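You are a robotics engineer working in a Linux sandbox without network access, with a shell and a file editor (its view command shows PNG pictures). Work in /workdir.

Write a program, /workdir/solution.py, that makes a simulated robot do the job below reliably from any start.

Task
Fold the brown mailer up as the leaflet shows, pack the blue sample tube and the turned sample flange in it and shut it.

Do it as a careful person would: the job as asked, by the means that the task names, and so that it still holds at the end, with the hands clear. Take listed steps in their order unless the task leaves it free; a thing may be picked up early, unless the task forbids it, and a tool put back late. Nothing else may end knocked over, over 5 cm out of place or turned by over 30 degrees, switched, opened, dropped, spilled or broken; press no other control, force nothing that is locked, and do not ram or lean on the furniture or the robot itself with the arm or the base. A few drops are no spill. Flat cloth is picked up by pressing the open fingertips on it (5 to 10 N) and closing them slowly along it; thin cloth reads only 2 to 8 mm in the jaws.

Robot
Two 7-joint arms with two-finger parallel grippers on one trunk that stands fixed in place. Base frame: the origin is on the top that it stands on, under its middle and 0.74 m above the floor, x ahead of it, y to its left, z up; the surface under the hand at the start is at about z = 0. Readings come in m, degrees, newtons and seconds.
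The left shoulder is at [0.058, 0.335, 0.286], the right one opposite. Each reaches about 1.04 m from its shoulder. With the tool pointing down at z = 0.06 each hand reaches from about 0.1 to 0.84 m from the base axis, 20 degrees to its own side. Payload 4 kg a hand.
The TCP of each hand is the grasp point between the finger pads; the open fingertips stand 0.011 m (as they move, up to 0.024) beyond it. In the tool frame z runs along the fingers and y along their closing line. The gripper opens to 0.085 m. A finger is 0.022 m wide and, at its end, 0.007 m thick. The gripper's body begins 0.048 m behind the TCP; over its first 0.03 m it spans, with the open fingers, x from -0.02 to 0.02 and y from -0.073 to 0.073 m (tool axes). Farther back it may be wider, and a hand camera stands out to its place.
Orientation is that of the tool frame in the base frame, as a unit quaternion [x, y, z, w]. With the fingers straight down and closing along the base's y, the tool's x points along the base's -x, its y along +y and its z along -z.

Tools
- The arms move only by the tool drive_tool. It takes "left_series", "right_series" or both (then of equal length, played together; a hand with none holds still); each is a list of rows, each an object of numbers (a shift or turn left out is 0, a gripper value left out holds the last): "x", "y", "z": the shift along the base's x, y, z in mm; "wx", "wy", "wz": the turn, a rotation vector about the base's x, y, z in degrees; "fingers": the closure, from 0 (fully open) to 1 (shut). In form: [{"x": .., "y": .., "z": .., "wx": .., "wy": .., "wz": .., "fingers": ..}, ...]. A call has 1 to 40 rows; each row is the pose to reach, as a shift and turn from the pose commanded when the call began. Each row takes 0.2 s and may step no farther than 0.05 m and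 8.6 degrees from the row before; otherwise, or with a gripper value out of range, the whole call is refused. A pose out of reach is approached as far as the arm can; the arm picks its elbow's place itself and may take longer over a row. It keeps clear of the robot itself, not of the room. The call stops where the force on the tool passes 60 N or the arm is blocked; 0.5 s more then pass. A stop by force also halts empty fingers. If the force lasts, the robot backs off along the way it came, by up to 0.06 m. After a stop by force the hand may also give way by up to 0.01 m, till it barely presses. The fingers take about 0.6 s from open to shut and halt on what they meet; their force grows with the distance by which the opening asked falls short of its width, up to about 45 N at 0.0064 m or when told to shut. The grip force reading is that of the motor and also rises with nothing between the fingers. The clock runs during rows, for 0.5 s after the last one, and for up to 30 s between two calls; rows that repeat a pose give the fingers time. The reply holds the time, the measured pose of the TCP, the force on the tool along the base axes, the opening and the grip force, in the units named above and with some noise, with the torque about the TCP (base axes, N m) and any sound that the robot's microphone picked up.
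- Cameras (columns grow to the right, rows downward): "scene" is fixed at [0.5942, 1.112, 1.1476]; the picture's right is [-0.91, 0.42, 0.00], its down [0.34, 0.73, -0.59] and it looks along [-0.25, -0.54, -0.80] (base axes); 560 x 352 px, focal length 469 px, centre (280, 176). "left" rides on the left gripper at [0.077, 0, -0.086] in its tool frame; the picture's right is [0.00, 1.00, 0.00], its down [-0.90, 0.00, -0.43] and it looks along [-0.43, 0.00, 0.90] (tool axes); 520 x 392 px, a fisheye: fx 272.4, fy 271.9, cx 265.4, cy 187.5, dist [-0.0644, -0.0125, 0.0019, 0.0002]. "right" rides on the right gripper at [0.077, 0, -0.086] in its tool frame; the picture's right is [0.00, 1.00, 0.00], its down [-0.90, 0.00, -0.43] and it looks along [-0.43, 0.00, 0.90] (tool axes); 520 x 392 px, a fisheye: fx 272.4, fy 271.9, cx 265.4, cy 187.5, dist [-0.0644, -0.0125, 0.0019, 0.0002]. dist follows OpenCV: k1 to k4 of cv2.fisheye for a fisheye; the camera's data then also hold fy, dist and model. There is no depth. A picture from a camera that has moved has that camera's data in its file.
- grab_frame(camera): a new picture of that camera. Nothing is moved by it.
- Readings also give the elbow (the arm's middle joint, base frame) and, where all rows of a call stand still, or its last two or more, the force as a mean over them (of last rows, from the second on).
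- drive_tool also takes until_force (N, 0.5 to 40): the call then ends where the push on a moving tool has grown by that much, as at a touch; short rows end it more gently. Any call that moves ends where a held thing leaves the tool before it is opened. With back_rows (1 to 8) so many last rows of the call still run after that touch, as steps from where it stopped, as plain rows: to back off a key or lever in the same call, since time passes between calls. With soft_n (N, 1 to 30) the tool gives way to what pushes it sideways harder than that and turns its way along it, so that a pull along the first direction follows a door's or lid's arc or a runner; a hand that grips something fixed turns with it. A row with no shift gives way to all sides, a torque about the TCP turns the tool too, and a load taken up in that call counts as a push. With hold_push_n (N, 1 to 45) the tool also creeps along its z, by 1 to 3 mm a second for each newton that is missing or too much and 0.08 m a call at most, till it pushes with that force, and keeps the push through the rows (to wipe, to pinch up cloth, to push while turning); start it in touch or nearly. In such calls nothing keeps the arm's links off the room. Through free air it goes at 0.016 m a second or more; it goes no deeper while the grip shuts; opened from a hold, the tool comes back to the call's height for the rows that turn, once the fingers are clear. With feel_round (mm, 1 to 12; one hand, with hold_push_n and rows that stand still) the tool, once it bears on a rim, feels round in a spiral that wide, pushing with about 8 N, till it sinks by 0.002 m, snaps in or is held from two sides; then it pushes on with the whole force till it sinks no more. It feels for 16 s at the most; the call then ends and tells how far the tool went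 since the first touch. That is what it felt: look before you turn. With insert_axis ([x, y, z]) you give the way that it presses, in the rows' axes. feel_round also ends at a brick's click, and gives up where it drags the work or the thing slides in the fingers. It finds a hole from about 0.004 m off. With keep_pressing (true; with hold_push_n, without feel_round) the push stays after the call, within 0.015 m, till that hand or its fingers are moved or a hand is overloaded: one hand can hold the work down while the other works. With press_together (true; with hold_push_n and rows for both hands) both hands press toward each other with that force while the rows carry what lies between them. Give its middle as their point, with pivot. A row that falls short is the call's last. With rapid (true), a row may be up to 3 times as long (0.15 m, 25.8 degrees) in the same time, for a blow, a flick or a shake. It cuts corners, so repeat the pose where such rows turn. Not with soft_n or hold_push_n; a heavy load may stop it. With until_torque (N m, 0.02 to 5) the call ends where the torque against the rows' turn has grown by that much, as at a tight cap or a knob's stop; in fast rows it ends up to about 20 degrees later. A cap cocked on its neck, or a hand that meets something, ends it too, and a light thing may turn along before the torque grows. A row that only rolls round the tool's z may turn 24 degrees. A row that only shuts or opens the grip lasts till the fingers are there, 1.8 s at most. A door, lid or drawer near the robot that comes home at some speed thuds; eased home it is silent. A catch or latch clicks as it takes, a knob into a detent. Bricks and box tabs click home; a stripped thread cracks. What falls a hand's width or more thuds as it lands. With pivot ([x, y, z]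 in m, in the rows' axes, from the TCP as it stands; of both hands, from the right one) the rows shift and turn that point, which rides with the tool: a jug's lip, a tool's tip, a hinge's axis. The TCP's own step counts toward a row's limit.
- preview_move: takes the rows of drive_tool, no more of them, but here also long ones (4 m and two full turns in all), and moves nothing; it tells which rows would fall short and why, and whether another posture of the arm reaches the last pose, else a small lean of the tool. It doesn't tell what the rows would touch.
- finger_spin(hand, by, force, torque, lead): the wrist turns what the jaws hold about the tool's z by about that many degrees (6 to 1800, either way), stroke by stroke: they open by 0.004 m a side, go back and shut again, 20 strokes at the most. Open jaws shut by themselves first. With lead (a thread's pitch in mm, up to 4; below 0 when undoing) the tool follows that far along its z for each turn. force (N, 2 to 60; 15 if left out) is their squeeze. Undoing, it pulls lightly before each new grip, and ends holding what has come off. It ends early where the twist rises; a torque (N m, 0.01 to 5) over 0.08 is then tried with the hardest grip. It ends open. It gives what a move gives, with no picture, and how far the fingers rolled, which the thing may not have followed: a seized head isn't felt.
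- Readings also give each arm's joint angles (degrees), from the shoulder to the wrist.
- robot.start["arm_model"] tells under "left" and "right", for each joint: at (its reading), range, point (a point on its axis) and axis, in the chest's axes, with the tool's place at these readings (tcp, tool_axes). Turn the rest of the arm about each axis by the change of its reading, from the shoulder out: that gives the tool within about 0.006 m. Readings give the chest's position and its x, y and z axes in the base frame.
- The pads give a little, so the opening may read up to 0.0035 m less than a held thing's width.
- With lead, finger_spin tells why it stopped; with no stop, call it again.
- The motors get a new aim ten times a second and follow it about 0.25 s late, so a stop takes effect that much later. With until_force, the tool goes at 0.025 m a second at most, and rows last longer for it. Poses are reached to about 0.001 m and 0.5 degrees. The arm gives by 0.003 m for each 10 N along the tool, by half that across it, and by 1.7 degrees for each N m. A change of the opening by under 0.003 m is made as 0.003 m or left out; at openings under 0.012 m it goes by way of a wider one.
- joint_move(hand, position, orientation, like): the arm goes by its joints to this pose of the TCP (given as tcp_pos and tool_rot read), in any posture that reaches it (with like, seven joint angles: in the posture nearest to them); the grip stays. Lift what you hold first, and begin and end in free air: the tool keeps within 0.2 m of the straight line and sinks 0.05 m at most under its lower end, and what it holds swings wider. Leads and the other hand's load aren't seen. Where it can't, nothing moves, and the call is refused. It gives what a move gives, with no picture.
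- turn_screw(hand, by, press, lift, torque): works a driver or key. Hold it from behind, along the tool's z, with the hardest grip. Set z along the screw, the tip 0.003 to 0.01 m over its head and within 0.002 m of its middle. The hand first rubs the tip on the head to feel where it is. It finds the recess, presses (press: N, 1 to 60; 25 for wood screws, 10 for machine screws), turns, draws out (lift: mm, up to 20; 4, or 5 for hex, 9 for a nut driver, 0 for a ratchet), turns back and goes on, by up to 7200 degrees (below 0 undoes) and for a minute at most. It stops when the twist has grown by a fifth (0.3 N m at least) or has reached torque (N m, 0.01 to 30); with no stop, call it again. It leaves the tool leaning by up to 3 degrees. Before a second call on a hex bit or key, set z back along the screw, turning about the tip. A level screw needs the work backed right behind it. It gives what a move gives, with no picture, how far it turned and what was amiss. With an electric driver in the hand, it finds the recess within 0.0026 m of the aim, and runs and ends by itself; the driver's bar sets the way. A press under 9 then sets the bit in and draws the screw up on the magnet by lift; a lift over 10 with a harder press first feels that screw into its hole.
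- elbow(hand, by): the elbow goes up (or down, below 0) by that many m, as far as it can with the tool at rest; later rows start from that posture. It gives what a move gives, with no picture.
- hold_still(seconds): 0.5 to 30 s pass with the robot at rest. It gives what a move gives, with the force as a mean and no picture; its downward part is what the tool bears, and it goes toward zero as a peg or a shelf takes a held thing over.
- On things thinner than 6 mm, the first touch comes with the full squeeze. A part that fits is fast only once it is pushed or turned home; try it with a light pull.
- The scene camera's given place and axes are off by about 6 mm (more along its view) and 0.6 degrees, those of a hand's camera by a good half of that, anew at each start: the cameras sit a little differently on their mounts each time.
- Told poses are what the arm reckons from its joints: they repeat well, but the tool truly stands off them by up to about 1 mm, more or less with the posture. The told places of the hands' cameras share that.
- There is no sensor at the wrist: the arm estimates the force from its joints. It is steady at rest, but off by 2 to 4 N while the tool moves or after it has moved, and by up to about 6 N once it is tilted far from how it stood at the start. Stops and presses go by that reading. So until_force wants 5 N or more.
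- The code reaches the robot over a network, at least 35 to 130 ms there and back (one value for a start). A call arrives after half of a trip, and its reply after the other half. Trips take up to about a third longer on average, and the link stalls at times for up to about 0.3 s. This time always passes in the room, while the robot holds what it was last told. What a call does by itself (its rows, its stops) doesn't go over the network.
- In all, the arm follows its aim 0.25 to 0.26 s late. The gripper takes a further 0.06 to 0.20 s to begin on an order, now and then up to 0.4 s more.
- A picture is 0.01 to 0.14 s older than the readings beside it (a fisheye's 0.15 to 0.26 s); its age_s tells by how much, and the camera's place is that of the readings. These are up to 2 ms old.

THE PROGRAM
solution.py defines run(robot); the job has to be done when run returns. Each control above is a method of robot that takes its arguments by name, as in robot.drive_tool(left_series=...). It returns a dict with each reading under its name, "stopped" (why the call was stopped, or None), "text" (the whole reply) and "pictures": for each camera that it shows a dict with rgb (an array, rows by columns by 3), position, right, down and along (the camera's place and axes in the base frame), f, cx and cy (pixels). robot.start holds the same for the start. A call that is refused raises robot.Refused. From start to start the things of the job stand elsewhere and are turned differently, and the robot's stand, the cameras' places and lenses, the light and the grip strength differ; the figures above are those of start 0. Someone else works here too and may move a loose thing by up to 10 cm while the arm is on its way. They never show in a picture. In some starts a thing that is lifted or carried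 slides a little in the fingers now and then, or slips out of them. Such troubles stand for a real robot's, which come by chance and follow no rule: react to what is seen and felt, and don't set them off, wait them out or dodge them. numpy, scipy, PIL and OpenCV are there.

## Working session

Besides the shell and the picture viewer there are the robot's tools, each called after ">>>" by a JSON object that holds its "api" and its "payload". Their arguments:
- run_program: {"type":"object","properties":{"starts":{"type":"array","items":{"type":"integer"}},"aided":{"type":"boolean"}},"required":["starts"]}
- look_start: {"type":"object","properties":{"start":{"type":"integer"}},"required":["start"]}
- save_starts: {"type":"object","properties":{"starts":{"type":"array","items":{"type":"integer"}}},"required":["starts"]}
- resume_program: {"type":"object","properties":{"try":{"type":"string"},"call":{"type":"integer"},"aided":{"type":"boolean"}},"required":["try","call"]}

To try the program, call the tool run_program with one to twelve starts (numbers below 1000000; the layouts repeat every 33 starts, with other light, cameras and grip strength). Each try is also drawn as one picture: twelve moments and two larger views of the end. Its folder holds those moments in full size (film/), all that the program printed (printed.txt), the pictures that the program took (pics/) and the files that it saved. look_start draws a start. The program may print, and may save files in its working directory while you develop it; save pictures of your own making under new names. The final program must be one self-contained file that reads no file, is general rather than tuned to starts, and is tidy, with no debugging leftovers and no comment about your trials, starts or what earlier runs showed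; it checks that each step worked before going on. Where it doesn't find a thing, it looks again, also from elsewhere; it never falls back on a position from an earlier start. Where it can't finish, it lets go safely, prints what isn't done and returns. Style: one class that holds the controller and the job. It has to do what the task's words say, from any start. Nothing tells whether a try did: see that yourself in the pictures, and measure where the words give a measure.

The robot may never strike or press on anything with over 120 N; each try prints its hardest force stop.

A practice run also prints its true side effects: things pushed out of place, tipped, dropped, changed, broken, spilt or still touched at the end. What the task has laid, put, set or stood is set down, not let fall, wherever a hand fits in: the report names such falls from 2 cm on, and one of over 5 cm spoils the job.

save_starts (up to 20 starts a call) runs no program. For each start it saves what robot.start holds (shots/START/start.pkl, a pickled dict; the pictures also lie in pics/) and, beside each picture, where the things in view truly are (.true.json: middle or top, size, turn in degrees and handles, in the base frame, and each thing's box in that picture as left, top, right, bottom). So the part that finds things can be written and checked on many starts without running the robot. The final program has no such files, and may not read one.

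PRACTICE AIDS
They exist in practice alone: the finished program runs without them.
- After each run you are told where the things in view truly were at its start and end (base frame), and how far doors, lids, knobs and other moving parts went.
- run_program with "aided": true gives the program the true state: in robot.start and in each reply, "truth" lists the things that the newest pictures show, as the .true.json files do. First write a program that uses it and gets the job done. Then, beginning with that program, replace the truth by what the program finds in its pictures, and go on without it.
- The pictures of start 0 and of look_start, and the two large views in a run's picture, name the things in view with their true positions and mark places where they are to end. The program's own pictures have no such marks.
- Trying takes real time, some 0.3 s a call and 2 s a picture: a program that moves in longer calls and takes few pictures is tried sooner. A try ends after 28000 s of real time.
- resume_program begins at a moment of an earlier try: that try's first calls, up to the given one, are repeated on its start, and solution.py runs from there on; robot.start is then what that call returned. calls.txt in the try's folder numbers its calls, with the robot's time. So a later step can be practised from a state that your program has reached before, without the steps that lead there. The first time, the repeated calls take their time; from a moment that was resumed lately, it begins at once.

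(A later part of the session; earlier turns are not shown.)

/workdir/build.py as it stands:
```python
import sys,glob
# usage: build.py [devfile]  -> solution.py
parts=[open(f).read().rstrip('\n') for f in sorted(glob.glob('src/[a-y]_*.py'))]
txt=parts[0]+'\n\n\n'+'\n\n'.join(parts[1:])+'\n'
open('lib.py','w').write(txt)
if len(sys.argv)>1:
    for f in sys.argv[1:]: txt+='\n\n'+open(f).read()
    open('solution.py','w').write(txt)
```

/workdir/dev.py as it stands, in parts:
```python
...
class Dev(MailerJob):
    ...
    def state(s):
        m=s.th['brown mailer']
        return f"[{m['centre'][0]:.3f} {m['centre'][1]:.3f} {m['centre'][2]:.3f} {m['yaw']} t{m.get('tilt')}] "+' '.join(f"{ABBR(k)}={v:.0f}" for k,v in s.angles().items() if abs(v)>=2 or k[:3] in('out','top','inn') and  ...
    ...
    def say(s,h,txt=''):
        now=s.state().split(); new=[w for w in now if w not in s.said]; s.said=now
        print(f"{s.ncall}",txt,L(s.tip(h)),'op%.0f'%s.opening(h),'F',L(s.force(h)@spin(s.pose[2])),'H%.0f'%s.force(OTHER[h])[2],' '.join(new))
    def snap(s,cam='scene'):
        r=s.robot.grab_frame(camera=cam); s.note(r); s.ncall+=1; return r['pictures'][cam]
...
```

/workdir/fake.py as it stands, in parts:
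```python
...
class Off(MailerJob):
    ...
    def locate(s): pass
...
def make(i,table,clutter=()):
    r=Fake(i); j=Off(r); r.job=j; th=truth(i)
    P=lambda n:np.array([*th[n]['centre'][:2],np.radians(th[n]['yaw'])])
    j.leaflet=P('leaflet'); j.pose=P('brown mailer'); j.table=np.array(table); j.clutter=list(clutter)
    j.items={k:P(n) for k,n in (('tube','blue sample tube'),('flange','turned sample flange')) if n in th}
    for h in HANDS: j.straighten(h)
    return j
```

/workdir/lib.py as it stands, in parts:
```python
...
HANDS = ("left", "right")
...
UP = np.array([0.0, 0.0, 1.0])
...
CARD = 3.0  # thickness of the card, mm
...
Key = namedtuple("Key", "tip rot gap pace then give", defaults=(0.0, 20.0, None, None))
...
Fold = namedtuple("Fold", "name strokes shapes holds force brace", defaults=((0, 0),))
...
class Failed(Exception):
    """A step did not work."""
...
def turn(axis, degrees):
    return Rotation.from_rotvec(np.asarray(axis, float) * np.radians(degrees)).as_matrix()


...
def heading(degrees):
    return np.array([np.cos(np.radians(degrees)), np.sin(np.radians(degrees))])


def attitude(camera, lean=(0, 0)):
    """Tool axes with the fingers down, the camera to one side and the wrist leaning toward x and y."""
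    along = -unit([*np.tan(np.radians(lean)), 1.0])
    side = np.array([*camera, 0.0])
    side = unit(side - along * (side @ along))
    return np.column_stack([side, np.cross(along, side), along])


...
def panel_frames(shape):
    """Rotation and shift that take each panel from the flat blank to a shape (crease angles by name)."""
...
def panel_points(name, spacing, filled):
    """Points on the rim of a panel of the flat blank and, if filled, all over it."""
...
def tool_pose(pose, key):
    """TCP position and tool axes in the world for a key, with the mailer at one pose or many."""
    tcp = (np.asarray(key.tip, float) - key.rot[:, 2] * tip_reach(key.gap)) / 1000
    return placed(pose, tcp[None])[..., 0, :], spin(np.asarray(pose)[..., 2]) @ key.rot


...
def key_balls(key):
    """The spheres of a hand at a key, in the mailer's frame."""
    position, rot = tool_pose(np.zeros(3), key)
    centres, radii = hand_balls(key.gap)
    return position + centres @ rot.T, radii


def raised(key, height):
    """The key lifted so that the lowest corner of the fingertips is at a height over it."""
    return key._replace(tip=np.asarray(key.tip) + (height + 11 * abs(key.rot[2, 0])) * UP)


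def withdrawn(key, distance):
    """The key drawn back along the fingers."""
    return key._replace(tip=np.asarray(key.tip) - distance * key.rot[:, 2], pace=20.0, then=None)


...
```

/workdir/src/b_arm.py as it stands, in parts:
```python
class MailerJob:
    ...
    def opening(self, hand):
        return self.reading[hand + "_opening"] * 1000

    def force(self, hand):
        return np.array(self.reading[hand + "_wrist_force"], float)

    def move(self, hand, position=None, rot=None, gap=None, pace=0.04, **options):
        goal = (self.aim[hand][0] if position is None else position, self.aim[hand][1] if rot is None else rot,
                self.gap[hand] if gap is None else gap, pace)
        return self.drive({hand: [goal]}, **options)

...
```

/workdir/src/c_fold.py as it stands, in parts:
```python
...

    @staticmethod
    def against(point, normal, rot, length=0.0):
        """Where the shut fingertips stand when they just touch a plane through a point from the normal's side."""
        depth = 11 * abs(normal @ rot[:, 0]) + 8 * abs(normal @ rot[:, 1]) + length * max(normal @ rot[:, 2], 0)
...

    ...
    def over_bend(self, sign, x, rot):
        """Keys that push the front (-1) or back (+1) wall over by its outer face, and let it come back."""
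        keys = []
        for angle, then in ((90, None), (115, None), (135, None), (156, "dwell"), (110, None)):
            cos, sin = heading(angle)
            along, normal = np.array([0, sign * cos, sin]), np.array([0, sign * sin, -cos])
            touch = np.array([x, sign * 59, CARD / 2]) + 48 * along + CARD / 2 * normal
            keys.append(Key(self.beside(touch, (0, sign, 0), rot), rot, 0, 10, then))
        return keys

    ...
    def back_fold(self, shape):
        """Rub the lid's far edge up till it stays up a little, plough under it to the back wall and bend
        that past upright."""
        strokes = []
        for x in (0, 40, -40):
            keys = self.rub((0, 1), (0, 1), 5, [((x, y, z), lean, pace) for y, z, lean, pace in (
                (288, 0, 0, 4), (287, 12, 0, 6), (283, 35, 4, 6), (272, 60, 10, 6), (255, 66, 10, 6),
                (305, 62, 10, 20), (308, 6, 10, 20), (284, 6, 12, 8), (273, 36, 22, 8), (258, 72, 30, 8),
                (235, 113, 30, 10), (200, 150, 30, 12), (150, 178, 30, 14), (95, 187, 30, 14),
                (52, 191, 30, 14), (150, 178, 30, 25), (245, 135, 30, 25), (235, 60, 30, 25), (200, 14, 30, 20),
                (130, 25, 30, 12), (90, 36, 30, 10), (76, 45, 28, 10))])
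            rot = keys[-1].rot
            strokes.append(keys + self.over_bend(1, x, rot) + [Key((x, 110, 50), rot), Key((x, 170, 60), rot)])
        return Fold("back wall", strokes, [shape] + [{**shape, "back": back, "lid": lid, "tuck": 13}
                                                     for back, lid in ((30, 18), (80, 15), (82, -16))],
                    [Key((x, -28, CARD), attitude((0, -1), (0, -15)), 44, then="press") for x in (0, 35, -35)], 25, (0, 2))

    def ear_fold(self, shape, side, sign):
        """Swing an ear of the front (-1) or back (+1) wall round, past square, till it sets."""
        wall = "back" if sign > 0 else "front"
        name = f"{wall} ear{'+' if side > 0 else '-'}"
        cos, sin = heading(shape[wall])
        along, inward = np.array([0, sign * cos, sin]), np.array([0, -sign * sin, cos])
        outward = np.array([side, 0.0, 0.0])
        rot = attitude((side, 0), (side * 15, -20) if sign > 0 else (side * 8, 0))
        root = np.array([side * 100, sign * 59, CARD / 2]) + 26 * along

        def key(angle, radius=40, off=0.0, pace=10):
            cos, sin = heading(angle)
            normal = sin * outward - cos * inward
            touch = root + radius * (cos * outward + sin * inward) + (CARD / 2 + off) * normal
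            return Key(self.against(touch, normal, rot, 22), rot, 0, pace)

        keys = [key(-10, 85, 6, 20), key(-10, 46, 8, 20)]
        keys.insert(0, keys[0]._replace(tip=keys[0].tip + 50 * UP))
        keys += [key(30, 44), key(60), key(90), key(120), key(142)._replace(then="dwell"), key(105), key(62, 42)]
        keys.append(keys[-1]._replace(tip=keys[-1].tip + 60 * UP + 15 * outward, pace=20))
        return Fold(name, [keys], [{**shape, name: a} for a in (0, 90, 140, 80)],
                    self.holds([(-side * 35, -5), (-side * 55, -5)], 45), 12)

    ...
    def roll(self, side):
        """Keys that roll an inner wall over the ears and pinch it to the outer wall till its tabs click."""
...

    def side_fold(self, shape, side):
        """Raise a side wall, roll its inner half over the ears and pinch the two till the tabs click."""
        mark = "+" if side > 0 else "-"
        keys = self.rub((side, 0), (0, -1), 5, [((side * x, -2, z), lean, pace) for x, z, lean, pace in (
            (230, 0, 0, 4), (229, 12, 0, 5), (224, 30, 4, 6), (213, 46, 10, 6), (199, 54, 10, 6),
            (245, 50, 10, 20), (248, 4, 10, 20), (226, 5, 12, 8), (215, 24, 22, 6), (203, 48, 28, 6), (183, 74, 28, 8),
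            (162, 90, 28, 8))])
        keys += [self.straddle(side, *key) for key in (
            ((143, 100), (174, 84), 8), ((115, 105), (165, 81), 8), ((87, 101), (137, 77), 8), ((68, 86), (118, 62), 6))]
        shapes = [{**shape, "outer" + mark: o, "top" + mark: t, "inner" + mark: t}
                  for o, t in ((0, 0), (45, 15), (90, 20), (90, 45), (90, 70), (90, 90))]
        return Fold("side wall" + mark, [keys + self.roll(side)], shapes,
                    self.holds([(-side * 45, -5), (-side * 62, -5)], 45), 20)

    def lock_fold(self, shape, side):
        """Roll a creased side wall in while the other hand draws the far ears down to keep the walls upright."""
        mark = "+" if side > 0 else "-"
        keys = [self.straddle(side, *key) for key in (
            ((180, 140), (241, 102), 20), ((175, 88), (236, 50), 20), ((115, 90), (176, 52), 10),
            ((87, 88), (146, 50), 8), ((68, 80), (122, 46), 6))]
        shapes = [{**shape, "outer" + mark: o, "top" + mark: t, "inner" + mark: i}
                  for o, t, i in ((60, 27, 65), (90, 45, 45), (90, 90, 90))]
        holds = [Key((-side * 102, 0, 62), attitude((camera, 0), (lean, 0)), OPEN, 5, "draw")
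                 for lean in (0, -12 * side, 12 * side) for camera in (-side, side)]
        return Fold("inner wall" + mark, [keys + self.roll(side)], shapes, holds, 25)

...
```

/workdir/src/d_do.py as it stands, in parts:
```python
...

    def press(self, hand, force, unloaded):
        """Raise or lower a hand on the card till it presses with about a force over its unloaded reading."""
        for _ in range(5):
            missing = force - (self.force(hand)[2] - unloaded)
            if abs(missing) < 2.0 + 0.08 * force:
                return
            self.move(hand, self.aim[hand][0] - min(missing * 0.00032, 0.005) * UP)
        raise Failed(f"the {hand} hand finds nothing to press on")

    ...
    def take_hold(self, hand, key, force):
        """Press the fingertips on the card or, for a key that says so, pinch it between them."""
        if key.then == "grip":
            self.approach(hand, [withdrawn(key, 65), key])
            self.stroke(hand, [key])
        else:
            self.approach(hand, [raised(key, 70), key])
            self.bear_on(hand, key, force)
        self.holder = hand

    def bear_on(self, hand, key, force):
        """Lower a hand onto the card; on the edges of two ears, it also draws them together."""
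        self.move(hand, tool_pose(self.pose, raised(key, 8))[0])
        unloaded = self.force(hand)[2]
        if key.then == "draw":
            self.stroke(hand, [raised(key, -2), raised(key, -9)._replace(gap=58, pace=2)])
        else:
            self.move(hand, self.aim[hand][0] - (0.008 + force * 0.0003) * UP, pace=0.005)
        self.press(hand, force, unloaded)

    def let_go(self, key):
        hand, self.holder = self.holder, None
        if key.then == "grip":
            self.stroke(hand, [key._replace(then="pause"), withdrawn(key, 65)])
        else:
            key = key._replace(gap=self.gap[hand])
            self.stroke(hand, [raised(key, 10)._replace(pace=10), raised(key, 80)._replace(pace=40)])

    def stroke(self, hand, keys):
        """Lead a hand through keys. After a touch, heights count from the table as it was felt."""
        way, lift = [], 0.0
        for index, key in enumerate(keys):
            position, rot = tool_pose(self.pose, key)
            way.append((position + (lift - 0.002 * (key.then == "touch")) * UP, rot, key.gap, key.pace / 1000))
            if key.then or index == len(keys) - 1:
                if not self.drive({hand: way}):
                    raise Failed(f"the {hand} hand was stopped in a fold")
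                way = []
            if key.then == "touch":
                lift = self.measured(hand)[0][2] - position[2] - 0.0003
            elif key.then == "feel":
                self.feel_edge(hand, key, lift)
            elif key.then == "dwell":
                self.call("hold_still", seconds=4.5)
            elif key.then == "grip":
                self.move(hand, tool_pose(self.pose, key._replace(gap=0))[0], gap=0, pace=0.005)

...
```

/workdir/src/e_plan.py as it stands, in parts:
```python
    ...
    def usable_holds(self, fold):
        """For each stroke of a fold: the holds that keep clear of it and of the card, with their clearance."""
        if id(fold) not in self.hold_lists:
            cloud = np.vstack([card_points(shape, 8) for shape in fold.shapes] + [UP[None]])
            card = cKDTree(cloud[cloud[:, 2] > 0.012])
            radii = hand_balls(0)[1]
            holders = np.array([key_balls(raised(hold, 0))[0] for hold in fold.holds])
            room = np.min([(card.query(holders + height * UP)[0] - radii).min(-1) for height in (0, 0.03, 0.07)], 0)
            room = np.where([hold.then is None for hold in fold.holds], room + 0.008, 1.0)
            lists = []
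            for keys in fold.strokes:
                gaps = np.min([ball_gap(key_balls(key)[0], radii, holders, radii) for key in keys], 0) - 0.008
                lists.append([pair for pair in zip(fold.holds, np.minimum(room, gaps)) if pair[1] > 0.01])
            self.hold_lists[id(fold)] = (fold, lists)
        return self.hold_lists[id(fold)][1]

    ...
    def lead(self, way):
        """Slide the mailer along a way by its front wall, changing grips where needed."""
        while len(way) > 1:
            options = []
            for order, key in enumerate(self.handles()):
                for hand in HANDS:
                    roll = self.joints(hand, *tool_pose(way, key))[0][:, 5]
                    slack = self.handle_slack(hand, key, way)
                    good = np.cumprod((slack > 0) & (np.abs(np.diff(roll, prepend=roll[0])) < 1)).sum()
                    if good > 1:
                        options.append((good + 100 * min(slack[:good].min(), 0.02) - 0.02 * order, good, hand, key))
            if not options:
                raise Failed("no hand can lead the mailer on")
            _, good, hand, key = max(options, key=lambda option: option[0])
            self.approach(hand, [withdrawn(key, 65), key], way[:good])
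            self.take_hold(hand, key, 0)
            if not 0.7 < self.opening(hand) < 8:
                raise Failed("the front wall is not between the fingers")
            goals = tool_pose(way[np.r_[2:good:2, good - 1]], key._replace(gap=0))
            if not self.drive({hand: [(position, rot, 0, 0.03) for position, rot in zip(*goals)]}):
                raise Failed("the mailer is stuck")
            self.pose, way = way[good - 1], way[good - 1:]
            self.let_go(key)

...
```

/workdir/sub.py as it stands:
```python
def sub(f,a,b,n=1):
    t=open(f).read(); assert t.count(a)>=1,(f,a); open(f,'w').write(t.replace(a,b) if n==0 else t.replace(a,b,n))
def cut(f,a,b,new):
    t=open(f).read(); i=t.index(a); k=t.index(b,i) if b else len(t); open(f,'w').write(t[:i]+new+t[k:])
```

>>> {"api": "resume_program", "payload": {"try": "031_start20", "call": 208, "aided": true}}

```text
start 20: the program crashed; ended at 508 s after 12 calls; force stops 0; side effects: mailer right front ear is still touched; picture: runs/034_start20/film.png
truly, at the start (base frame, m): brown mailer middle [0.242, -0.069, 0.002], turned -166.0 degrees; blue sample tube middle [0.227, 0.211, 0.01], turned -104.0 degrees; brown mailer inside top [0.243, -0.073, 0.003], turned -166.0 degrees; turned sample flange middle [0.01, -0.205, 0.009], turned 124.0 degrees; brown mailer left front ear middle [0.342, 0.048, 0.002], turned to -0.0 degrees (shut 90.0, open 0.0); leaflet middle [0.579, -0.062, 0.133], turned -87.0 degrees; brown mailer left inner wall middle [0.439, -0.019, 0.002], turned to 0.0 degrees (shut 90.0, open 0.0); brown mailer left wall top middle [0.406, -0.027, 0.002], turned to 0.0 degrees (shut 90.0, open 0.0); brown mailer left outer wall middle [0.372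, -0.036, 0.002], turned to -0.0 degrees (shut 90.0, open 0.0); brown mailer left lid wing middle [0.398, -0.215, 0.002], turned to 0.0 degrees (shut 90.0, open 0.0); brown mailer lid middle [0.286, -0.243, 0.002], turned to -0.0 degrees (shut 90.0, open 0.0); brown mailer tuck flap middle [0.307, -0.326, 0.002], turned to -0.0 degrees (shut 90.0, open 0.0); brown mailer front wall middle [0.219, 0.018, 0.002], turned to 0.0 degrees (shut 90.0, open 0.0); brown mailer left back ear middle [0.386, -0.125, 0.002], turned to 0.0 degrees (shut 90.0, open 0.0); brown mailer back wall middle [0.264, -0.157, 0.002], turned to -0.0 degrees (shut 90.0, open 0.0); brown mailer right lid wing middle [0.174, -0.272, 0.002], turned to 0.0 degrees (shut 90.0, open 0.0)
truly, at the end (base frame, m): brown mailer middle [0.367, -0.324, 0.002], turned 92.0 degrees; blue sample tube middle [0.227, 0.211, 0.01], turned -104.0 degrees; brown mailer inside top [0.363, -0.324, 0.003], turned 92.0 degrees; turned sample flange middle [0.051, -0.65, 0.009], turned 79.0 degrees; brown mailer right front ear middle [0.396, -0.218, 0.031], turned to 80.4 degrees (shut 90.0, open 0.0); brown mailer right outer wall middle [0.363, -0.189, 0.002], turned to 0.0 degrees (shut 90.0, open 0.0); brown mailer right back ear middle [0.321, -0.216, 0.037], turned to 70.5 degrees (shut 90.0, open 0.0); brown mailer right wall top middle [0.362, -0.154, 0.002], turned to 0.1 degrees (shut 90.0, open 0.0); brown mailer left inner wall middle [0.37, -0.459, 0.075], turned to 60.4 degrees (shut 90.0, open 0.0); brown mailer front wall middle [0.425, -0.322, 0.033], turned to 92.3 degrees (shut 90.0, open 0.0); brown mailer right inner wall middle [0.362, -0.119, 0.002], turned to 0.0 degrees (shut 90.0, open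 0.0); brown mailer back wall middle [0.3, -0.325, 0.032], turned to 75.3 degrees (shut 90.0, open 0.0); brown mailer left front ear middle [0.401, -0.423, 0.031], turned to 88.1 degrees (shut 90.0, open 0.0); brown mailer left lid wing middle [0.259, -0.442, 0.108], turned to 0.1 degrees (shut 90.0, open 0.0); brown mailer left back ear middle [0.327, -0.432, 0.037], turned to 73.0 degrees (shut 90.0, open 0.0); brown mailer right lid wing middle [0.253, -0.211, 0.108], turned to 0.1 degrees (shut 90.0, open 0.0)
truly, parts that move: brown mailer left front ear turns from 90 (shut) to 0 (open) degrees: -0 at the start, -0 to 88.1 on the way, 88.1 at the end; brown mailer left inner wall turns from 90 (shut) to 0 (open) degrees: 0 at the start, 0 to 71.9 on the way, 60.4 at the end; brown mailer left wall top turns from 90 (shut) to 0 (open) degrees: 0 at the start, 0 to 27.2 on the way, 23.4 at the end; brown mailer left outer wall turns from 90 (shut) to 0 (open) degrees: -0 at the start, -0 to 63.7 on the way, 50.8 at the end; brown mailer left lid wing turns from 90 (shut) to 0 (open) degrees: 0 at the start, 0 to 0.1 on the way, 0.1 at the end; brown mailer lid turns from 90 (shut) to 0 (open) degrees: -0 at the start, -23.6 to -0 on the way, -23.6 at the end; brown mailer tuck flap turns from 90 (shut) to 0 (open) degrees: -0 at the start, -0 to -0 on the way, -0 at the end; brown mailer front wall turns from 90 (shut) to 0 (open) degrees: 0 at the start, 0 to 92.3 on the way, 92.3 at the end
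2 inner wall- right slack [0.039] -210,-2,121 hold 102,0,62 100,0,0 0,0,-100
[0.385 -0.323 0.002 90.0 t0] f=78 b=73 lid=-24 fe-=78 fe+=79 be-=74 be+=71 o-=51 t-=24 i-=61
4  102,0,132 op85 F 0,0,0 H-0 [0.385 -0.323 0.002 90.0 t0] f=78 b=73 lid=-24 fe-=78 fe+=79 be-=74 be+=71 o-=51 t-=24 i-=61 o+=0 t+=0
Traceback (most recent call last):
  File "solution.py", line 1371, in run
    j.go([6],trace=(6,),folds=F)
    ~~~~^^^^^^^^^^^^^^^^^^^^^^^^
  File "solution.py", line 1344, in _go
    j.perform(folds[k],w,keys,hold); j.locate()
    ~~~~~~~~~^^^^^^^^^^^^^^^^^^^^^^
  File "solution.py", line 780, in perform
    self.take_hold(OTHER[worker], hold, fold.force)
    ~~~~~~~~~~~~~~^^^^^^^^^^^^^^^^^^^^^^^^^^^^^^^^^
  File "solution.py", line 728, in take_hold
    self.bear_on(hand, key, force)
    ~~~~~~~~~~~~^^^^^^^^^^^^^^^^^^
  File "solution.py", line 739, in bear_on
    self.press(hand, force, unloaded)
    ~~~~~~~~~~^^^^^^^^^^^^^^^^^^^^^^^
  File "solution.py", line 708, in press
    raise Failed(f"the {hand} hand finds nothing to press on")
<run_path>.Failed: the left hand finds nothing to press on
```

```bash
cd /workdir && python - <<'E'
from sub import *
sub('src/d_do.py','seconds=4.5','seconds=7')
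sub('src/c_fold.py','(156, "dwell")','(158 + 2 * sign, "dwell")')
sub('src/c_fold.py','''keys = [key(-10, 85, 6, 20), key(-10, 46, 8, 20)]''','''keys = [key(-20, 85, 4, 20), key(-20, 46, 8, 20)]''')
sub('src/c_fold.py','key(142)._replace','key(150)._replace')
sub('src/c_fold.py','(side * 15, -20) if','(side * 20, -16) if')
sub('src/c_fold.py','-5)], 45), 12)','-5)], 45), 16)')
sub('src/c_fold.py','(82, -16))]','(82, -23))]')
E
python build.py; cat > t5.py <<'E'
from fake import *
j=make(20,(0.35,-0.05,0))
sh={'front':86,'back':82,'lid':-23,'tuck':11}
f=j.ear_fold(sh,1,1)
keys=f.strokes[0]
for b,lid,e in ((82,-23,-15),(75,-23,-15),(75,-30,-19),(86,-16,-10)):
    s={**sh,'back':b,'lid':lid,'back ear+':e}
    fr=panel_frames(s); out=[]
    for n in ('back ear+','wing+','lid','back'):
        P=panel_points(n,3,True)@fr[n][0].T+fr[n][1]
        row=[]
        for a,c in zip(keys,keys[1:]):
            d=[]
            for t in np.linspace(0,1,6):
                B,r=key_balls(a._replace(tip=a.tip*(1-t)+c.tip*t))
                d.append((np.linalg.norm(B[:,None]*1000-P,axis=-1).min(1)-r*1000).min())
            row.append(round(min(d)))
        print(b,lid,e,n,row)
E
python t5.py
```

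```text
82 -23 -15 back ear+ [23, -3, -10, 8, 25, 30, 22, 22, 28, 28]
82 -23 -15 wing+ [26, -5, -5, 18, 25, 31, 19, 19, 27, 27]
82 -23 -15 lid [76, 39, 39, 46, 40, 32, 19, 19, 37, 48]
82 -23 -15 back [71, 32, 32, 34, 31, 30, 19, 19, 30, 36]
75 -23 -15 back ear+ [21, -6, -11, 13, 29, 34, 29, 29, 32, 32]
75 -23 -15 wing+ [25, -1, -1, 27, 37, 39, 27, 27, 39, 40]
75 -23 -15 lid [73, 39, 39, 51, 47, 39, 26, 26, 44, 52]
75 -23 -15 back [70, 31, 31, 37, 35, 34, 24, 24, 34, 39]
75 -30 -19 back ear+ [21, -8, -8, 16, 31, 34, 29, 29, 33, 33]
75 -30 -19 wing+ [24, -2, -2, 31, 39, 39, 27, 27, 40, 41]
75 -30 -19 lid [73, 39, 39, 51, 47, 39, 26, 26, 44, 52]
75 -30 -19 back [70, 31, 31, 37, 35, 34, 24, 24, 34, 39]
86 -16 -10 back ear+ [24, -2, -12, 2, 20, 27, 18, 18, 23, 23]
86 -16 -10 wing+ [26, -11, -11, 10, 13, 20, 10, 10, 15, 15]
86 -16 -10 lid [77, 40, 40, 44, 37, 28, 11, 11, 33, 46]
86 -16 -10 back [72, 33, 33, 33, 29, 26, 15, 15, 28, 35]
```

```bash
cd /workdir && python - <<'E'
from sub import *
cut('src/c_fold.py','''        rot = attitude((side, 0), (side * 20''','''        keys.append(keys[-1]._replace(tip=keys[-1].tip + 60''','''        root = np.array([side * 100, sign * 59, CARD / 2]) + 26 * along

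        def key(angle, radius=40, off=0.0, pace=10):
            lean = (side * np.interp(angle, (0, 90), (34, 14)), -10) if sign > 0 else (side * 8, 0)
            rot = attitude((side, 0), lean)
            cos, sin = heading(angle)
            normal = sin * outward - cos * inward
            touch = root + radius * (cos * outward + sin * inward) + (CARD / 2 + off) * normal
            return Key(self.against(touch, normal, rot, 22), rot, 0, pace)

        keys = [key(-15, 85, 4, 20), key(-15, 46, 11, 20)]
        keys.insert(0, keys[0]._replace(tip=keys[0].tip + 50 * UP))
        keys += [key(30, 44), key(60), key(90), key(120), key(150)._replace(then="dwell"), key(110), key(66, 42)]
''')
E
python build.py; python t5.py; cat > x.py <<'E'
def run(robot):
    j=Dev(robot); j.setup(); j.items['flange']=np.array([0.051,-0.65,0]); j.items['tube']=np.array([0.227,0.211,np.radians(-104)])
    j.go([0,1,2,3,4,5])
    ap=j.approach
    def approach(h,*a,**k):
        ap(h,*a,**k); j.snap(h)
    j.approach=approach
    j.go([7],trace=(7,))
E
python build.py dev.py x.py
```

```text
82 -23 -15 back ear+ [28, -1, -10, 10, 24, 27, 21, 21, 28, 28]
82 -23 -15 wing+ [37, 16, 16, 20, 17, 25, 16, 16, 19, 20]
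82 -23 -15 lid [81, 54, 52, 48, 37, 27, 16, 16, 30, 45]
82 -23 -15 back [77, 43, 37, 35, 31, 26, 16, 16, 28, 35]
75 -23 -15 back ear+ [25, -5, -8, 14, 28, 33, 27, 27, 32, 32]
75 -23 -15 wing+ [33, 19, 19, 28, 29, 34, 24, 24, 31, 32]
75 -23 -15 lid [79, 52, 51, 52, 43, 35, 23, 23, 37, 50]
75 -23 -15 back [75, 41, 36, 37, 34, 33, 23, 23, 33, 38]
75 -30 -19 back ear+ [24, -7, -9, 17, 30, 33, 27, 27, 33, 34]
75 -30 -19 wing+ [31, 18, 18, 31, 34, 35, 24, 24, 35, 37]
75 -30 -19 lid [79, 52, 51, 52, 43, 35, 23, 23, 37, 50]
75 -30 -19 back [75, 41, 36, 37, 34, 33, 23, 23, 33, 38]
86 -16 -10 back ear+ [31, 3, -9, 3, 18, 23, 17, 17, 22, 23]
86 -16 -10 wing+ [40, 16, 16, 12, 5, 12, 3, 3, 6, 8]
86 -16 -10 lid [84, 55, 53, 46, 34, 19, 3, 3, 24, 43]
86 -16 -10 back [79, 45, 37, 33, 28, 22, 12, 12, 24, 33]
```

```bash
cd /workdir && python - <<'E'
from sub import *
sub('src/c_fold.py','key(-15, 85, 4, 20), key(-15, 46, 11, 20)','key(-15, 85, 14, 20), key(-15, 42, 19, 20)')
E
python build.py; python t5.py | head -10; python build.py dev.py x.py
```

```text
82 -23 -15 back ear+ [32, 1, -9, 10, 24, 27, 21, 21, 28, 28]
82 -23 -15 wing+ [36, 10, 10, 20, 17, 25, 16, 16, 19, 20]
82 -23 -15 lid [81, 50, 50, 48, 37, 27, 16, 16, 30, 45]
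82 -23 -15 back [79, 43, 35, 35, 31, 26, 16, 16, 28, 35]
75 -23 -15 back ear+ [28, 1, -9, 14, 28, 33, 27, 27, 32, 32]
75 -23 -15 wing+ [32, 11, 11, 28, 29, 34, 24, 24, 31, 32]
75 -23 -15 lid [78, 48, 48, 52, 43, 35, 23, 23, 37, 50]
75 -23 -15 back [76, 40, 33, 37, 34, 33, 23, 23, 33, 38]
75 -30 -19 back ear+ [27, -2, -10, 17, 30, 33, 27, 27, 33, 34]
75 -30 -19 wing+ [30, 13, 13, 31, 34, 35, 24, 24, 35, 37]
```

>>> {"api": "resume_program", "payload": {"try": "019_start20", "call": 30, "aided": true}}

```text
start 20: the program ran to its end; ended at 526 s after 176 calls; force stops 0; side effects: none; picture: runs/035_start20/film.png
truly, at the start (base frame, m): brown mailer middle [0.242, -0.069, 0.002], turned -166.0 degrees; blue sample tube middle [0.227, 0.211, 0.01], turned -104.0 degrees; brown mailer inside top [0.243, -0.073, 0.003], turned -166.0 degrees; turned sample flange middle [0.01, -0.205, 0.009], turned 124.0 degrees; brown mailer left front ear middle [0.342, 0.048, 0.002], turned to -0.0 degrees (shut 90.0, open 0.0); leaflet middle [0.579, -0.062, 0.133], turned -87.0 degrees; brown mailer left inner wall middle [0.439, -0.019, 0.002], turned to 0.0 degrees (shut 90.0, open 0.0); brown mailer left wall top middle [0.406, -0.027, 0.002], turned to 0.0 degrees (shut 90.0, open 0.0); brown mailer left outer wall middle [0.372, -0.036, 0.002], turned to -0.0 degrees (shut 90.0, open 0.0); brown mailer left lid wing middle [0.398, -0.215, 0.002], turned to 0.0 degrees (shut 90.0, open 0.0); brown mailer lid middle [0.286, -0.243, 0.002], turned to -0.0 degrees (shut 90.0, open 0.0); brown mailer tuck flap middle [0.307, -0.326, 0.002], turned to -0.0 degrees (shut 90.0, open 0.0); brown mailer front wall middle [0.219, 0.018, 0.002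], turned to 0.0 degrees (shut 90.0, open 0.0); brown mailer left back ear middle [0.386, -0.125, 0.002], turned to 0.0 degrees (shut 90.0, open 0.0); brown mailer back wall middle [0.264, -0.157, 0.002], turned to -0.0 degrees (shut 90.0, open 0.0); brown mailer right lid wing middle [0.174, -0.272, 0.002], turned to 0.0 degrees (shut 90.0, open 0.0)
truly, at the end (base frame, m): brown mailer middle [0.379, -0.203, 0.002], turned 90.0 degrees; blue sample tube middle [0.227, 0.211, 0.01], turned -104.0 degrees; brown mailer inside top [0.375, -0.203, 0.003], turned 90.0 degrees; turned sample flange middle [0.051, -0.65, 0.009], turned 79.0 degrees; brown mailer left inner wall middle [0.379, -0.324, 0.076], turned to 59.5 degrees (shut 90.0, open 0.0); brown mailer left front ear middle [0.414, -0.302, 0.033], turned to 92.2 degrees (shut 90.0, open 0.0); brown mailer left back ear middle [0.338, -0.307, 0.037], turned to 81.1 degrees (shut 90.0, open 0.0); brown mailer right back ear middle [0.339, -0.1, 0.037], turned to 84.8 degrees (shut 90.0, open 0.0); brown mailer left outer wall middle [0.379, -0.326, 0.026], turned to 50.2 degrees (shut 90.0, open 0.0); brown mailer front wall middle [0.44, -0.203, 0.033], turned to 86.1 degrees (shut 90.0, open 0.0); brown mailer back wall middle [0.313, -0.203, 0.032], turned to 76.7 degrees (shut 90.0, open 0.0); brown mailer left lid wing middle [0.269, -0.318, 0.109], turned to -1.0 degrees (shut 90.0, open 0.0); brown mailer right front ear middle [0.439, -0.077, 0.032], turned to 3.0 degrees (shut 90.0, open 0.0); brown mailer lid middle [0.271, -0.202, 0.108], turned to -24.5 degrees (shut 90.0, open 0.0); brown mailer right lid wing middle [0.271, -0.087, 0.109], turned to 0.1 degrees (shut 90.0, open 0.0); brown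 mailer right outer wall middle [0.38, -0.068, 0.002], turned to 0.0 degrees (shut 90.0, open 0.0)
truly, parts that move: brown mailer left front ear turns from 90 (shut) to 0 (open) degrees: -0 at the start, -27.9 to 156.6 on the way, 92.2 at the end; brown mailer left inner wall turns from 90 (shut) to 0 (open) degrees: 0 at the start, 0 to 110.5 on the way, 59.5 at the end; brown mailer left wall top turns from 90 (shut) to 0 (open) degrees: 0 at the start, 0 to 63.5 on the way, 30.7 at the end; brown mailer left outer wall turns from 90 (shut) to 0 (open) degrees: -0 at the start, -0 to 90.7 on the way, 50.2 at the end; brown mailer left lid wing turns from 90 (shut) to 0 (open) degrees: 0 at the start, -1 to 0.2 on the way, -1 at the end; brown mailer lid turns from 90 (shut) to 0 (open) degrees: -0 at the start, -52.5 to 34.4 on the way, -24.5 at the end; brown mailer tuck flap turns from 90 (shut) to 0 (open) degrees: -0 at the start, -0 to 28.5 on the way, 21.3 at the end; brown mailer front wall turns from 90 (shut) to 0 (open) degrees: 0 at the start, 0 to 146.9 on the way, 86.1 at the end
72 b=77 lid=-24 tuck=21 fe-=92 fe+=3 be-=81 be+=85
122 locate: off [0. 0.] 0.0 [0.373 -0.187 0.002 83.0 t0] f=72 b=77 lid=-24 tuck=21 fe-=92 fe+=3 be-=81 be+=85 o-=0 i-=0 o+=0 t+=1 i+=0
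122 t443 lead [array([ 0.38 , -0.2  ,  1.571])]
137 locate: off [-1. -1.] 0.0 [0.379 -0.201 0.002 90.0 t0] f=87 b=75 lid=-24 tuck=21 fe-=92 fe+=3 be-=81 be+=85 o-=0 t-=1 i-=0 o+=0 t+=1 i+=0
137 side wall- right slack [0.] -258,-2,30 hold 45,-5,3 87,-50,0 0,0,-100
149 k1[-258,-2,-2] -258,-2,0 op0 F 0,0,7 H18 [0.379 -0.201 0.002 90.0 t0] f=86 b=75 lid=-24 tuck=21 fe-=92 fe+=3 be-=81 be+=85 o-=0 t-=1 i-=0 o+=0 t+=1 i+=0
150 k2[-238,-2,-1] -240,-2,0 op0 F -5,0,0 H18 
151 k3[-238,-2,-1] -243,-2,0 op0 F -11,1,0 H18 
152 k4[-237,-2,11] -241,-2,12 op0 F -9,1,0 H18 o-=-0 t-=6 i-=6
153 k5[-232,-2,29] -235,-2,29 op0 F -8,1,2 H18 o-=2 t-=13 i-=13
154 k6[-221,-2,44] -223,-2,45 op0 F -5,1,0 H18 t-=25 i-=19
155 k7[-207,-2,52] -209,-2,54 op0 F -5,1,4 H18 o-=-0 t-=41 i-=21
156 k8[-253,-2,48] -253,-1,48 op0 F -1,-1,2 H18 t-=16 i-=6
157 k9[-256,-2,2] -256,-2,2 op0 F -1,2,1 H18 
158 k10[-234,-2,3] -236,-3,4 op0 F -4,-1,3 H18 t-=22 i-=10
159 k11[-222,-2,20] -222,-2,20 op0 F -3,0,0 H18 o-=5 t-=26 i-=11
160 k12[-210,-2,44] -210,-2,43 op0 F -3,-1,-1 H18 o-=12 t-=30 i-=13
161 k13[-190,-2,70] -189,-1,69 op0 F -3,-2,-2 H18 [0.380 o-=26 t-=33 i-=14
162 k14[-169,-2,86] -169,-1,86 op0 F -3,-1,-1 H18 o-=39 t-=32
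163 k15[-158,-2,91] -158,-2,91 op35 F -5,0,0 H18 o-=55
164 k16[-140,-2,92] -139,-1,92 op55 F -4,-1,2 H18 be-=83 o-=70
165 k17[-112,-2,88] -112,-2,88 op56 F -2,-1,1 H18 be-=88 o-=86 t-=31
166 k18[-93,-2,73] -92,-2,74 op56 F -4,-1,1 H18 be-=95 o-=90 t-=46 i-=19
167 k19[-84,-2,56] -84,-2,56 op53 F -4,1,3 H18 be-=100 t-=64 i-=28
168 k20[-86,-2,45] -85,-2,46 op47 F -2,0,3 H18 fe-=96 be-=97 o-=91 t-=53 i-=60
169 k21[-90,-2,37] -89,-2,39 op37 F -1,1,6 H18 fe-=94 be-=94 t-=46 i-=86
170 k22[-95,-2,31] -93,-2,37 op30 F 1,2,15 H18 b=76 fe-=92 be-=90 o-=90 t-=41 i-=103
171 k23[-99,-2,28] -95,-2,36 op28 F 7,4,19 H18 be-=89 o-=89 t-=38 i-=108
172 k24[-100,-2,27] -95,-2,35 op27 F 6,3,20 H18 i-=110
173 k25[-100,-2,29] -99,-1,29 op84 F -1,0,1 H18 b=77 o-=88 t-=41 i-=90
174 k26[-100,-2,109] -100,-1,109 op84 F -1,0,1 H16 [0.379 -0.204 be-=81 o-=50 t-=31 i-=60
   !! 523.8 stopped in row 4 (left hand): the held thing left the tool; the commanded pose is now the measured one
176 locate: off [ 0. -5.] 0.0 [0.379 -0.203 0.002 90.0 t0] f=86 b=77 lid=-24 tuck=21 fe-=92 fe+=3 be-=81 be+=85 o-=50 t-=31 i-=60 o+=0 t+=1 i+=0
```

```bash
cd /workdir && head -22 runs/035_start20/printed.txt | cut -c1-220; grep -n "stop=s" runs/035_start20/log.txt | head
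```

```text
0 front wall right slack [0.014] -30,-142,30 hold 25,15,3 0,97,-26 0,-26,-97
   !! 148.2 stopped in row 4 (left hand): the held thing left the tool; the commanded pose is now the measured one
16 locate: off [ 1. -1.] -1.0 [0.243 -0.045 0.002 146.0 t0] f=86 fe-=-13 fe+=-13
16 locate: off [0. 0.] 0.0 [0.243 -0.045 0.002 146.0 t0] f=86 fe-=-13 fe+=-13
16 t149 lead [array([ 0.38 , -0.35 ,  2.618])]
25 locate: off [0. 0.] 0.0 [0.380 -0.350 0.002 150.0 t0] f=86 fe-=-13 fe+=-13
25 back wall right slack [0.] -40,319,30 hold 35,-28,3 0,-97,-26 0,26,-97
   !! 244.7 stopped in row 3 (left hand): the held thing left the tool; the commanded pose is now the measured one
47 locate: off [4. 1.] 3.0 [0.384 -0.349 0.002 153.0 t0] f=86 b=81 lid=-24 tuck=21 fe-=-12 fe+=-12 be-=-13 be+=-13
47 front ear+ left slack [0.026] 175,-110,74 hold -55,-5,3 0,-97,26 0,-26,-97
   !! 305.7 stopped in row 3 (right hand): the held thing left the tool; the commanded pose is now the measured one
69 locate: off [ -2. -18.] 11.0 [0.382 -0.367 0.002 164.0 t0] f=86 b=78 lid=-24 tuck=21 fe-=-12 fe+=3 be-=-13 be+=-13
69 locate: off [0. 0.] 0.0 [0.382 -0.367 0.002 164.0 t0] f=86 b=78 lid=-24 tuck=21 fe-=-12 fe+=3 be-=-13 be+=-13
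69 t307 lead [array([ 0.38 , -0.2  ,  1.571])]
80 locate: off [0. 0.] 0.0 [0.380 -0.200 0.002 90.0 t0] f=86 b=76 lid=-24 tuck=21 fe-=-12 fe+=3 be-=-13 be+=-13
80 front ear- right slack [0.] -175,-110,74 hold 35,-5,3 50,-87,0 0,0,-100
   !! 369.6 stopped in row 4 (left hand): the held thing left the tool; the commanded pose is now the measured one
96 locate: off [-8.  7.] -5.0 [0.372 -0.193 0.002 85.0 t0] f=72 b=75 lid=-24 tuck=21 fe-=92 fe+=3 be-=-13 be+=-13
96 back ear+ left slack [0.021] 174,115,70 hold -35,-5,3 0,-97,-26 0,26,-97
110 locate: off [0. 0.] 0.0 [0.372 -0.193 0.002 85.0 t0] f=72 b=75 lid=-24 tuck=21 fe-=92 fe+=3 be-=-13 be+=85
110 back ear- right slack [0.028] -174,115,70 hold 35,-5,3 50,-87,0 0,0,-100
   !! 442.3 stopped in row 3 (left hand): the held thing left the tool; the commanded pose is now the measured one
45:15 drive_tool t148.2 [('left_series', 5)] stop=stopped in row 4 (left hand): the held thing left the tool; the commanded pose is now the measured one
139:45 drive_tool t244.7 [('left_series', 3)] stop=stopped in row 3 (left hand): the held thing left the tool; the commanded pose is now the measured one
216:68 drive_tool t305.7 [('right_series', 4)] stop=stopped in row 3 (right hand): the held thing left the tool; the commanded pose is now the measured one
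302:95 drive_tool t369.6 [('left_series', 5)] stop=stopped in row 4 (left hand): the held thing left the tool; the commanded pose is now the measured one
387:121 drive_tool t442.3 [('left_series', 4)] stop=stopped in row 3 (left hand): the held thing left the tool; the commanded pose is now the measured one
541:175 drive_tool t523.8 [('left_series', 5)] stop=stopped in row 4 (left hand): the held thing left the tool; the commanded pose is now the measured one
```

```bash
cd /workdir && awk '/^(5[7-9]|6[0-9]|9[0-6]) /{p=1} /^(70|97) /{p=0} p' runs/035_start20/log.txt | sed -e 's/\[[-0-9., ]*\] q\[[^]]*\]//' | cut -c1-170
```

```text
57 drive_tool t271.9 [('right_series', 3)] stop=None
    right [0.4323, -0.3751, 0.0264]  F[-0.7, -1.3, 9.5] op0.0453 ff1.4
    [0.384 -0.349 0.002 153.0 t0] f=86 b=81 lid=-24 tuck=21 fe-=-12 fe+=-12 be-=-13 be+=-13
58 drive_tool t272.7 [('right_series', 1)] stop=None
    right [0.4325, -0.3752, 0.0261]  F[-1.4, -1.2, 14.7] op0.0459 ff2.6
    [0.384 -0.349 0.002 153.0 t0] f=86 b=81 lid=-24 tuck=21 fe-=-12 fe+=-12 be-=-13 be+=-13
59 drive_tool t276.7 [('left_series', 17)] stop=None
    left [0.4822, 0.4215, 0.2549]  F[-1.4, 1.2, -0.2] op0.0 ff16.4
    [0.384 -0.349 0.002 153.0 t0] f=86 b=81 lid=-24 tuck=21 fe-=-12 fe+=-12 be-=-13 be+=-13
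60 elbow t278.3 [] stop=None
    left [0.4819, 0.4218, 0.2548]  F[-1.7, -0.3, 0.9] op0.0 ff16.5
    right [0.4326, -0.3752, 0.0261]  F[-1.3, -1.2, 14.6] op0.0459 ff2.9
    [0.384 -0.349 0.002 153.0 t0] f=86 b=81 lid=-24 tuck=21 fe-=-12 fe+=-12 be-=-13 be+=-13
61 drive_tool t282.2 [('left_series', 16)] stop=None
    left [0.4935, 0.0949, 0.2035]  F[-0.5, -0.4, 0.5] op0.0 ff16.7
    [0.384 -0.349 0.002 153.0 t0] f=86 b=81 lid=-24 tuck=21 fe-=-12 fe+=-12 be-=-13 be+=-13
62 elbow t284.0 [] stop=None
    left [0.4936, 0.095, 0.2037]  F[-1.7, 0.6, -0.3] op0.0 ff15.7
    right [0.4324, -0.3752, 0.0261]  F[-0.8, -0.7, 15.0] op0.0459 ff2.5
    [0.384 -0.349 0.002 153.0 t0] f=86 b=81 lid=-24 tuck=21 fe-=-12 fe+=-12 be-=-13 be+=-13
63 drive_tool t287.8 [('left_series', 16)] stop=None
    left [0.2746, -0.1703, 0.0978]  F[-1.5, 0.7, 0.3] op0.0 ff16.6
    [0.384 -0.349 0.002 153.0 t0] f=86 b=81 lid=-24 tuck=21 fe-=-12 fe+=-12 be-=-13 be+=-13
64 elbow t289.1 [] stop=None
    left [0.275, -0.1699, 0.0982]  F[-2.6, 0.7, 0.5] op0.0 ff16.6
    right [0.4325, -0.3752, 0.0261]  F[-0.6, -0.6, 15.1] op0.0459 ff3.1
    [0.384 -0.349 0.002 153.0 t0] f=86 b=81 lid=-24 tuck=21 fe-=-12 fe+=-12 be-=-13 be+=-13
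65 drive_tool t294.3 [('left_series', 23)] stop=None
    left [0.3299, -0.2884, 0.0541]  F[-1.8, 1.7, 1.7] op0.0 ff17.0
    [0.384 -0.368 0.002 163.0 t0] f=108 b=78 lid=-24 tuck=21 fe-=-12 be-=-13 be+=-13
66 hold_still t301.9 [] stop=None
    left [0.3295, -0.2883, 0.0541]  F[-1.4, 2.1, 1.3] op0.0 ff16.9
    right [0.4348, -0.3791, 0.0258]  F[0.9, -5.7, 13.3] op0.0468 ff2.9
    [0.384 -0.368 0.002 163.0 t0] f=108 b=78 lid=-24 tuck=21 fe-=-12 be-=-13 be+=-13
67 drive_tool t304.7 [('left_series', 11)] stop=None
    left [0.2641, -0.2555, 0.1141]  F[-2.1, 0.3, 0.4] op0.0 ff16.2
    [0.383 -0.368 0.002 164.0 t0] f=86 b=78 lid=-24 tuck=21 fe-=-12 fe+=3 be-=-13 be+=-13
68 drive_tool t305.7 [('right_series', 4)] stop=stopped in row 3 (right hand): the held thing left the tool; the commanded pose is now the measured one
    right [0.4309, -0.3755, 0.0477]  F[0.4, -0.4, 0.3] op0.0447 ff0.0
    [0.382 -0.367 0.002 164.0 t0] f=86 b=78 lid=-24 tuck=21 fe-=-12 fe+=3 be-=-13 be+=-13
69 drive_tool t306.8 [('right_series', 2)] stop=None
    right [0.4326, -0.3742, 0.1074]  F[0.1, -1.4, -0.2] op0.0447 ff0.1
    [0.382 -0.367 0.002 164.0 t0] f=86 b=78 lid=-24 tuck=21 fe-=-12 fe+=3 be-=-13 be+=-13
90 drive_tool t351.2 [('right_series', 14)] stop=None
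    right [0.4897, -0.3776, 0.0983]  F[-0.7, -2.1, 0.4] op0.0 ff15.6
    [0.380 -0.200 0.002 90.0 t0] f=86 b=76 lid=-24 tuck=21 fe-=-12 fe+=3 be-=-13 be+=-13
91 elbow t352.8 [] stop=None
    left [0.3858, -0.166, 0.0244]  F[-3.7, 4.9, 15.2] op0.0468 ff3.9
    right [0.4898, -0.3776, 0.0984]  F[0.0, -0.9, 1.2] op0.0 ff15.8
    [0.380 -0.200 0.002 90.0 t0] f=86 b=76 lid=-24 tuck=21 fe-=-12 fe+=3 be-=-13 be+=-13
92 drive_tool t357.9 [('right_series', 23)] stop=None
    right [0.4092, -0.2754, 0.0541]  F[-1.1, -2.3, 1.8] op0.0 ff15.6
    [0.372 -0.193 0.002 85.0 t0] f=73 b=75 lid=-24 tuck=21 fe-=157 fe+=3 be-=-13 be+=-13
93 hold_still t365.5 [] stop=None
    left [0.3863, -0.1649, 0.0243]  F[-3.7, 5.6, 17.1] op0.0465 ff4.9
    right [0.4091, -0.2755, 0.0542]  F[-0.9, -2.7, 1.2] op0.0 ff15.6
    [0.372 -0.193 0.002 85.0 t0] f=73 b=75 lid=-24 tuck=21 fe-=156 fe+=3 be-=-13 be+=-13
94 drive_tool t368.3 [('right_series', 11)] stop=None
    right [0.4088, -0.3489, 0.1144]  F[0.5, -1.6, -1.3] op0.0 ff15.8
    [0.372 -0.193 0.002 85.0 t0] f=72 b=75 lid=-24 tuck=21 fe-=92 fe+=3 be-=-13 be+=-13
95 drive_tool t369.6 [('left_series', 5)] stop=stopped in row 4 (left hand): the held thing left the tool; the commanded pose is now the measured one
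    left [0.3847, -0.1653, 0.0534]  F[-1.4, 1.2, 0.8] op0.0453 ff0.0
    [0.372 -0.193 0.002 85.0 t0] f=72 b=75 lid=-24 tuck=21 fe-=92 fe+=3 be-=-13 be+=-13
96 drive_tool t370.6 [('left_series', 2)] stop=None
    left [0.385, -0.1643, 0.106]  F[-1.1, -0.1, 0.4] op0.0453 ff0.0
    [0.372 -0.193 0.002 85.0 t0] f=72 b=75 lid=-24 tuck=21 fe-=92 fe+=3 be-=-13 be+=-13
```

```bash
cd /workdir && python - <<'E'
from sub import *
cut('src/c_fold.py','''        root = np.array([side * 100, sign * 59, CARD / 2]) + 26''','''        keys.append(keys[-1]._replace(tip=keys[-1].tip + 60''','''        root = np.array([side * 100, sign * 59, CARD / 2])

        def key(angle, radius=40, off=0.0, pace=8):
            late = np.clip((angle - 20) / 70, 0, 1)
            rot = attitude((side, 0), (side * (34 - 20 * late), -10) if sign > 0 else (side * 10, 12 * late - 12))
            cos, sin = heading(angle)
            normal = sin * outward - cos * inward
            touch = (root + (20 + 8 * late) * along + radius * (cos * outward + sin * inward)
                     + (CARD / 2 + off) * normal)
            return Key(self.against(touch, normal, rot, 22), rot, 0, pace)

        keys = [key(-15, 85, 12, 20), key(-15, 51, 15, 20)]
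        keys.insert(0, keys[0]._replace(tip=keys[0].tip + 50 * UP))
        keys += [key(10, 52), key(35, 49), key(60, 44), key(90), key(120), key(146)._replace(then="dwell"),
                 key(110), key(66, 42)]
''')
sub('src/c_fold.py','-5)], 45), 16)','-5)], 45), 20)')
cut('src/c_fold.py','''        holds = [Key((-side * 102, 0, 62)''','''    @staticmethod
    def holds''','''        hinge, tilt = np.array([0, 59, CARD / 2]), turn((1, 0, 0), 14)
        grips = [Key(np.array([-side * 102, 36, 30]), attitude((0, camera), (0, lean)), 40, 15, "grip")
                 for camera in (-1, 1) for lean in (0, -12, 12, -25)]
        grips = [key._replace(give=Key(hinge + tilt @ (key.tip - hinge) - 3 * UP, tilt @ key.rot, 0, 4)) for key in grips]
        return Fold("inner wall" + mark, [keys + self.roll(side)], shapes, grips, 0)

''')
sub('src/c_fold.py','draws the far ears down to keep the walls upright','stands the back wall upright by its far ear')
sub('src/c_fold.py','for o, t, i in ((60, 27, 65), (90, 45, 45), (90, 90, 90))]','for o, t, i in ((50, 27, 60), (50, 27, 25), (90, 45, 45), (90, 90, 90))]')
sub('src/d_do.py','''            self.stroke(hand, [key])
''','''            self.stroke(hand, [key])
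            if not 0.7 < self.opening(hand) < 8:
                raise Failed(f"the card is not between the fingers of the {hand} hand")
            if key.give:
                self.stroke(hand, [key.give])
''')
sub('src/e_plan.py','''            if not 0.7 < self.opening(hand) < 8:
                raise Failed("the front wall is not between the fingers")
''','')
cut('src/d_do.py','    def bear_on','    def let_go','''    def bear_on(self, hand, key, force):
        """Lower a hand onto the card till it presses with about a force."""
        self.move(hand, tool_pose(self.pose, raised(key, 8))[0])
        unloaded = self.force(hand)[2]
        self.move(hand, self.aim[hand][0] - (0.008 + force * 0.0003) * UP, pace=0.005)
        for _ in range(5):
            missing = force - (self.force(hand)[2] - unloaded)
            if abs(missing) < 2.0 + 0.08 * force:
                return
            self.move(hand, self.aim[hand][0] - min(missing * 0.00032, 0.005) * UP)
        raise Failed(f"the {hand} hand finds nothing to press on")

''')
cut('src/d_do.py','    def press','    def approach','')
sub('src/d_do.py','''            self.stroke(hand, [key._replace(then="pause"), withdrawn(key, 65)])
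        else:
            key = key._replace(gap=self.gap[hand])
''','''            key = (key.give or key)._replace(gap=key.gap, pace=15, then="pause")
            self.stroke(hand, [key, withdrawn(key, 65)])
        else:
''')
sub('src/e_plan.py','''            room = np.min([(card.query(holders + height * UP)[0] - radii).min(-1) for height in (0, 0.03, 0.07)], 0)
            room = np.where([hold.then is None for hold in fold.holds], room + 0.008, 1.0)
''','''            room = np.min([card.query(holders + height * UP)[0] - radii for height in (0, 0.03, 0.07)], 0) + 0.008
            room = room[:, 8 * (fold.holds[0].then == "grip"):].min(-1)
''')
open('x.py','w').write('''def run(robot):
    j=Dev(robot); j.setup(); j.items['flange']=np.array([0.051,-0.65,0]); j.items['tube']=np.array([0.227,0.211,np.radians(-104)])
    ap=j.approach
    def approach(h,*a,**k):
        print(j.state()); ap(h,*a,**k); j.snap(h); j.say(h)
    F=j.folds(); F[6]=j.lock_fold(F[5].shapes[-1],-1); j.shape=F[6].shapes[0]
    for h in HANDS: j.move(h,j.aim[h][0]+0.06*UP)
    j.lead(np.array([j.pose,j.pose])); j.locate()
    j.approach=approach
    j.go([6],trace=(6,),folds=F)
''')
E
python build.py dev.py x.py; python t5.py | head -8
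```

```text
82 -23 -15 back ear+ [30, 2, -6, 0, 17, 28, 28, 22, 22, 28, 28]
82 -23 -15 wing+ [38, 20, 20, 35, 26, 21, 25, 19, 19, 18, 20]
82 -23 -15 lid [82, 60, 60, 60, 52, 39, 28, 19, 19, 31, 46]
82 -23 -15 back [78, 49, 45, 45, 39, 31, 27, 19, 19, 28, 35]
75 -23 -15 back ear+ [27, 0, -7, 2, 21, 32, 34, 29, 29, 32, 32]
75 -23 -15 wing+ [35, 21, 21, 38, 35, 33, 35, 27, 27, 31, 32]
75 -23 -15 lid [79, 58, 58, 62, 56, 44, 35, 26, 26, 38, 51]
75 -23 -15 back [75, 47, 44, 46, 41, 35, 34, 26, 26, 33, 38]
```

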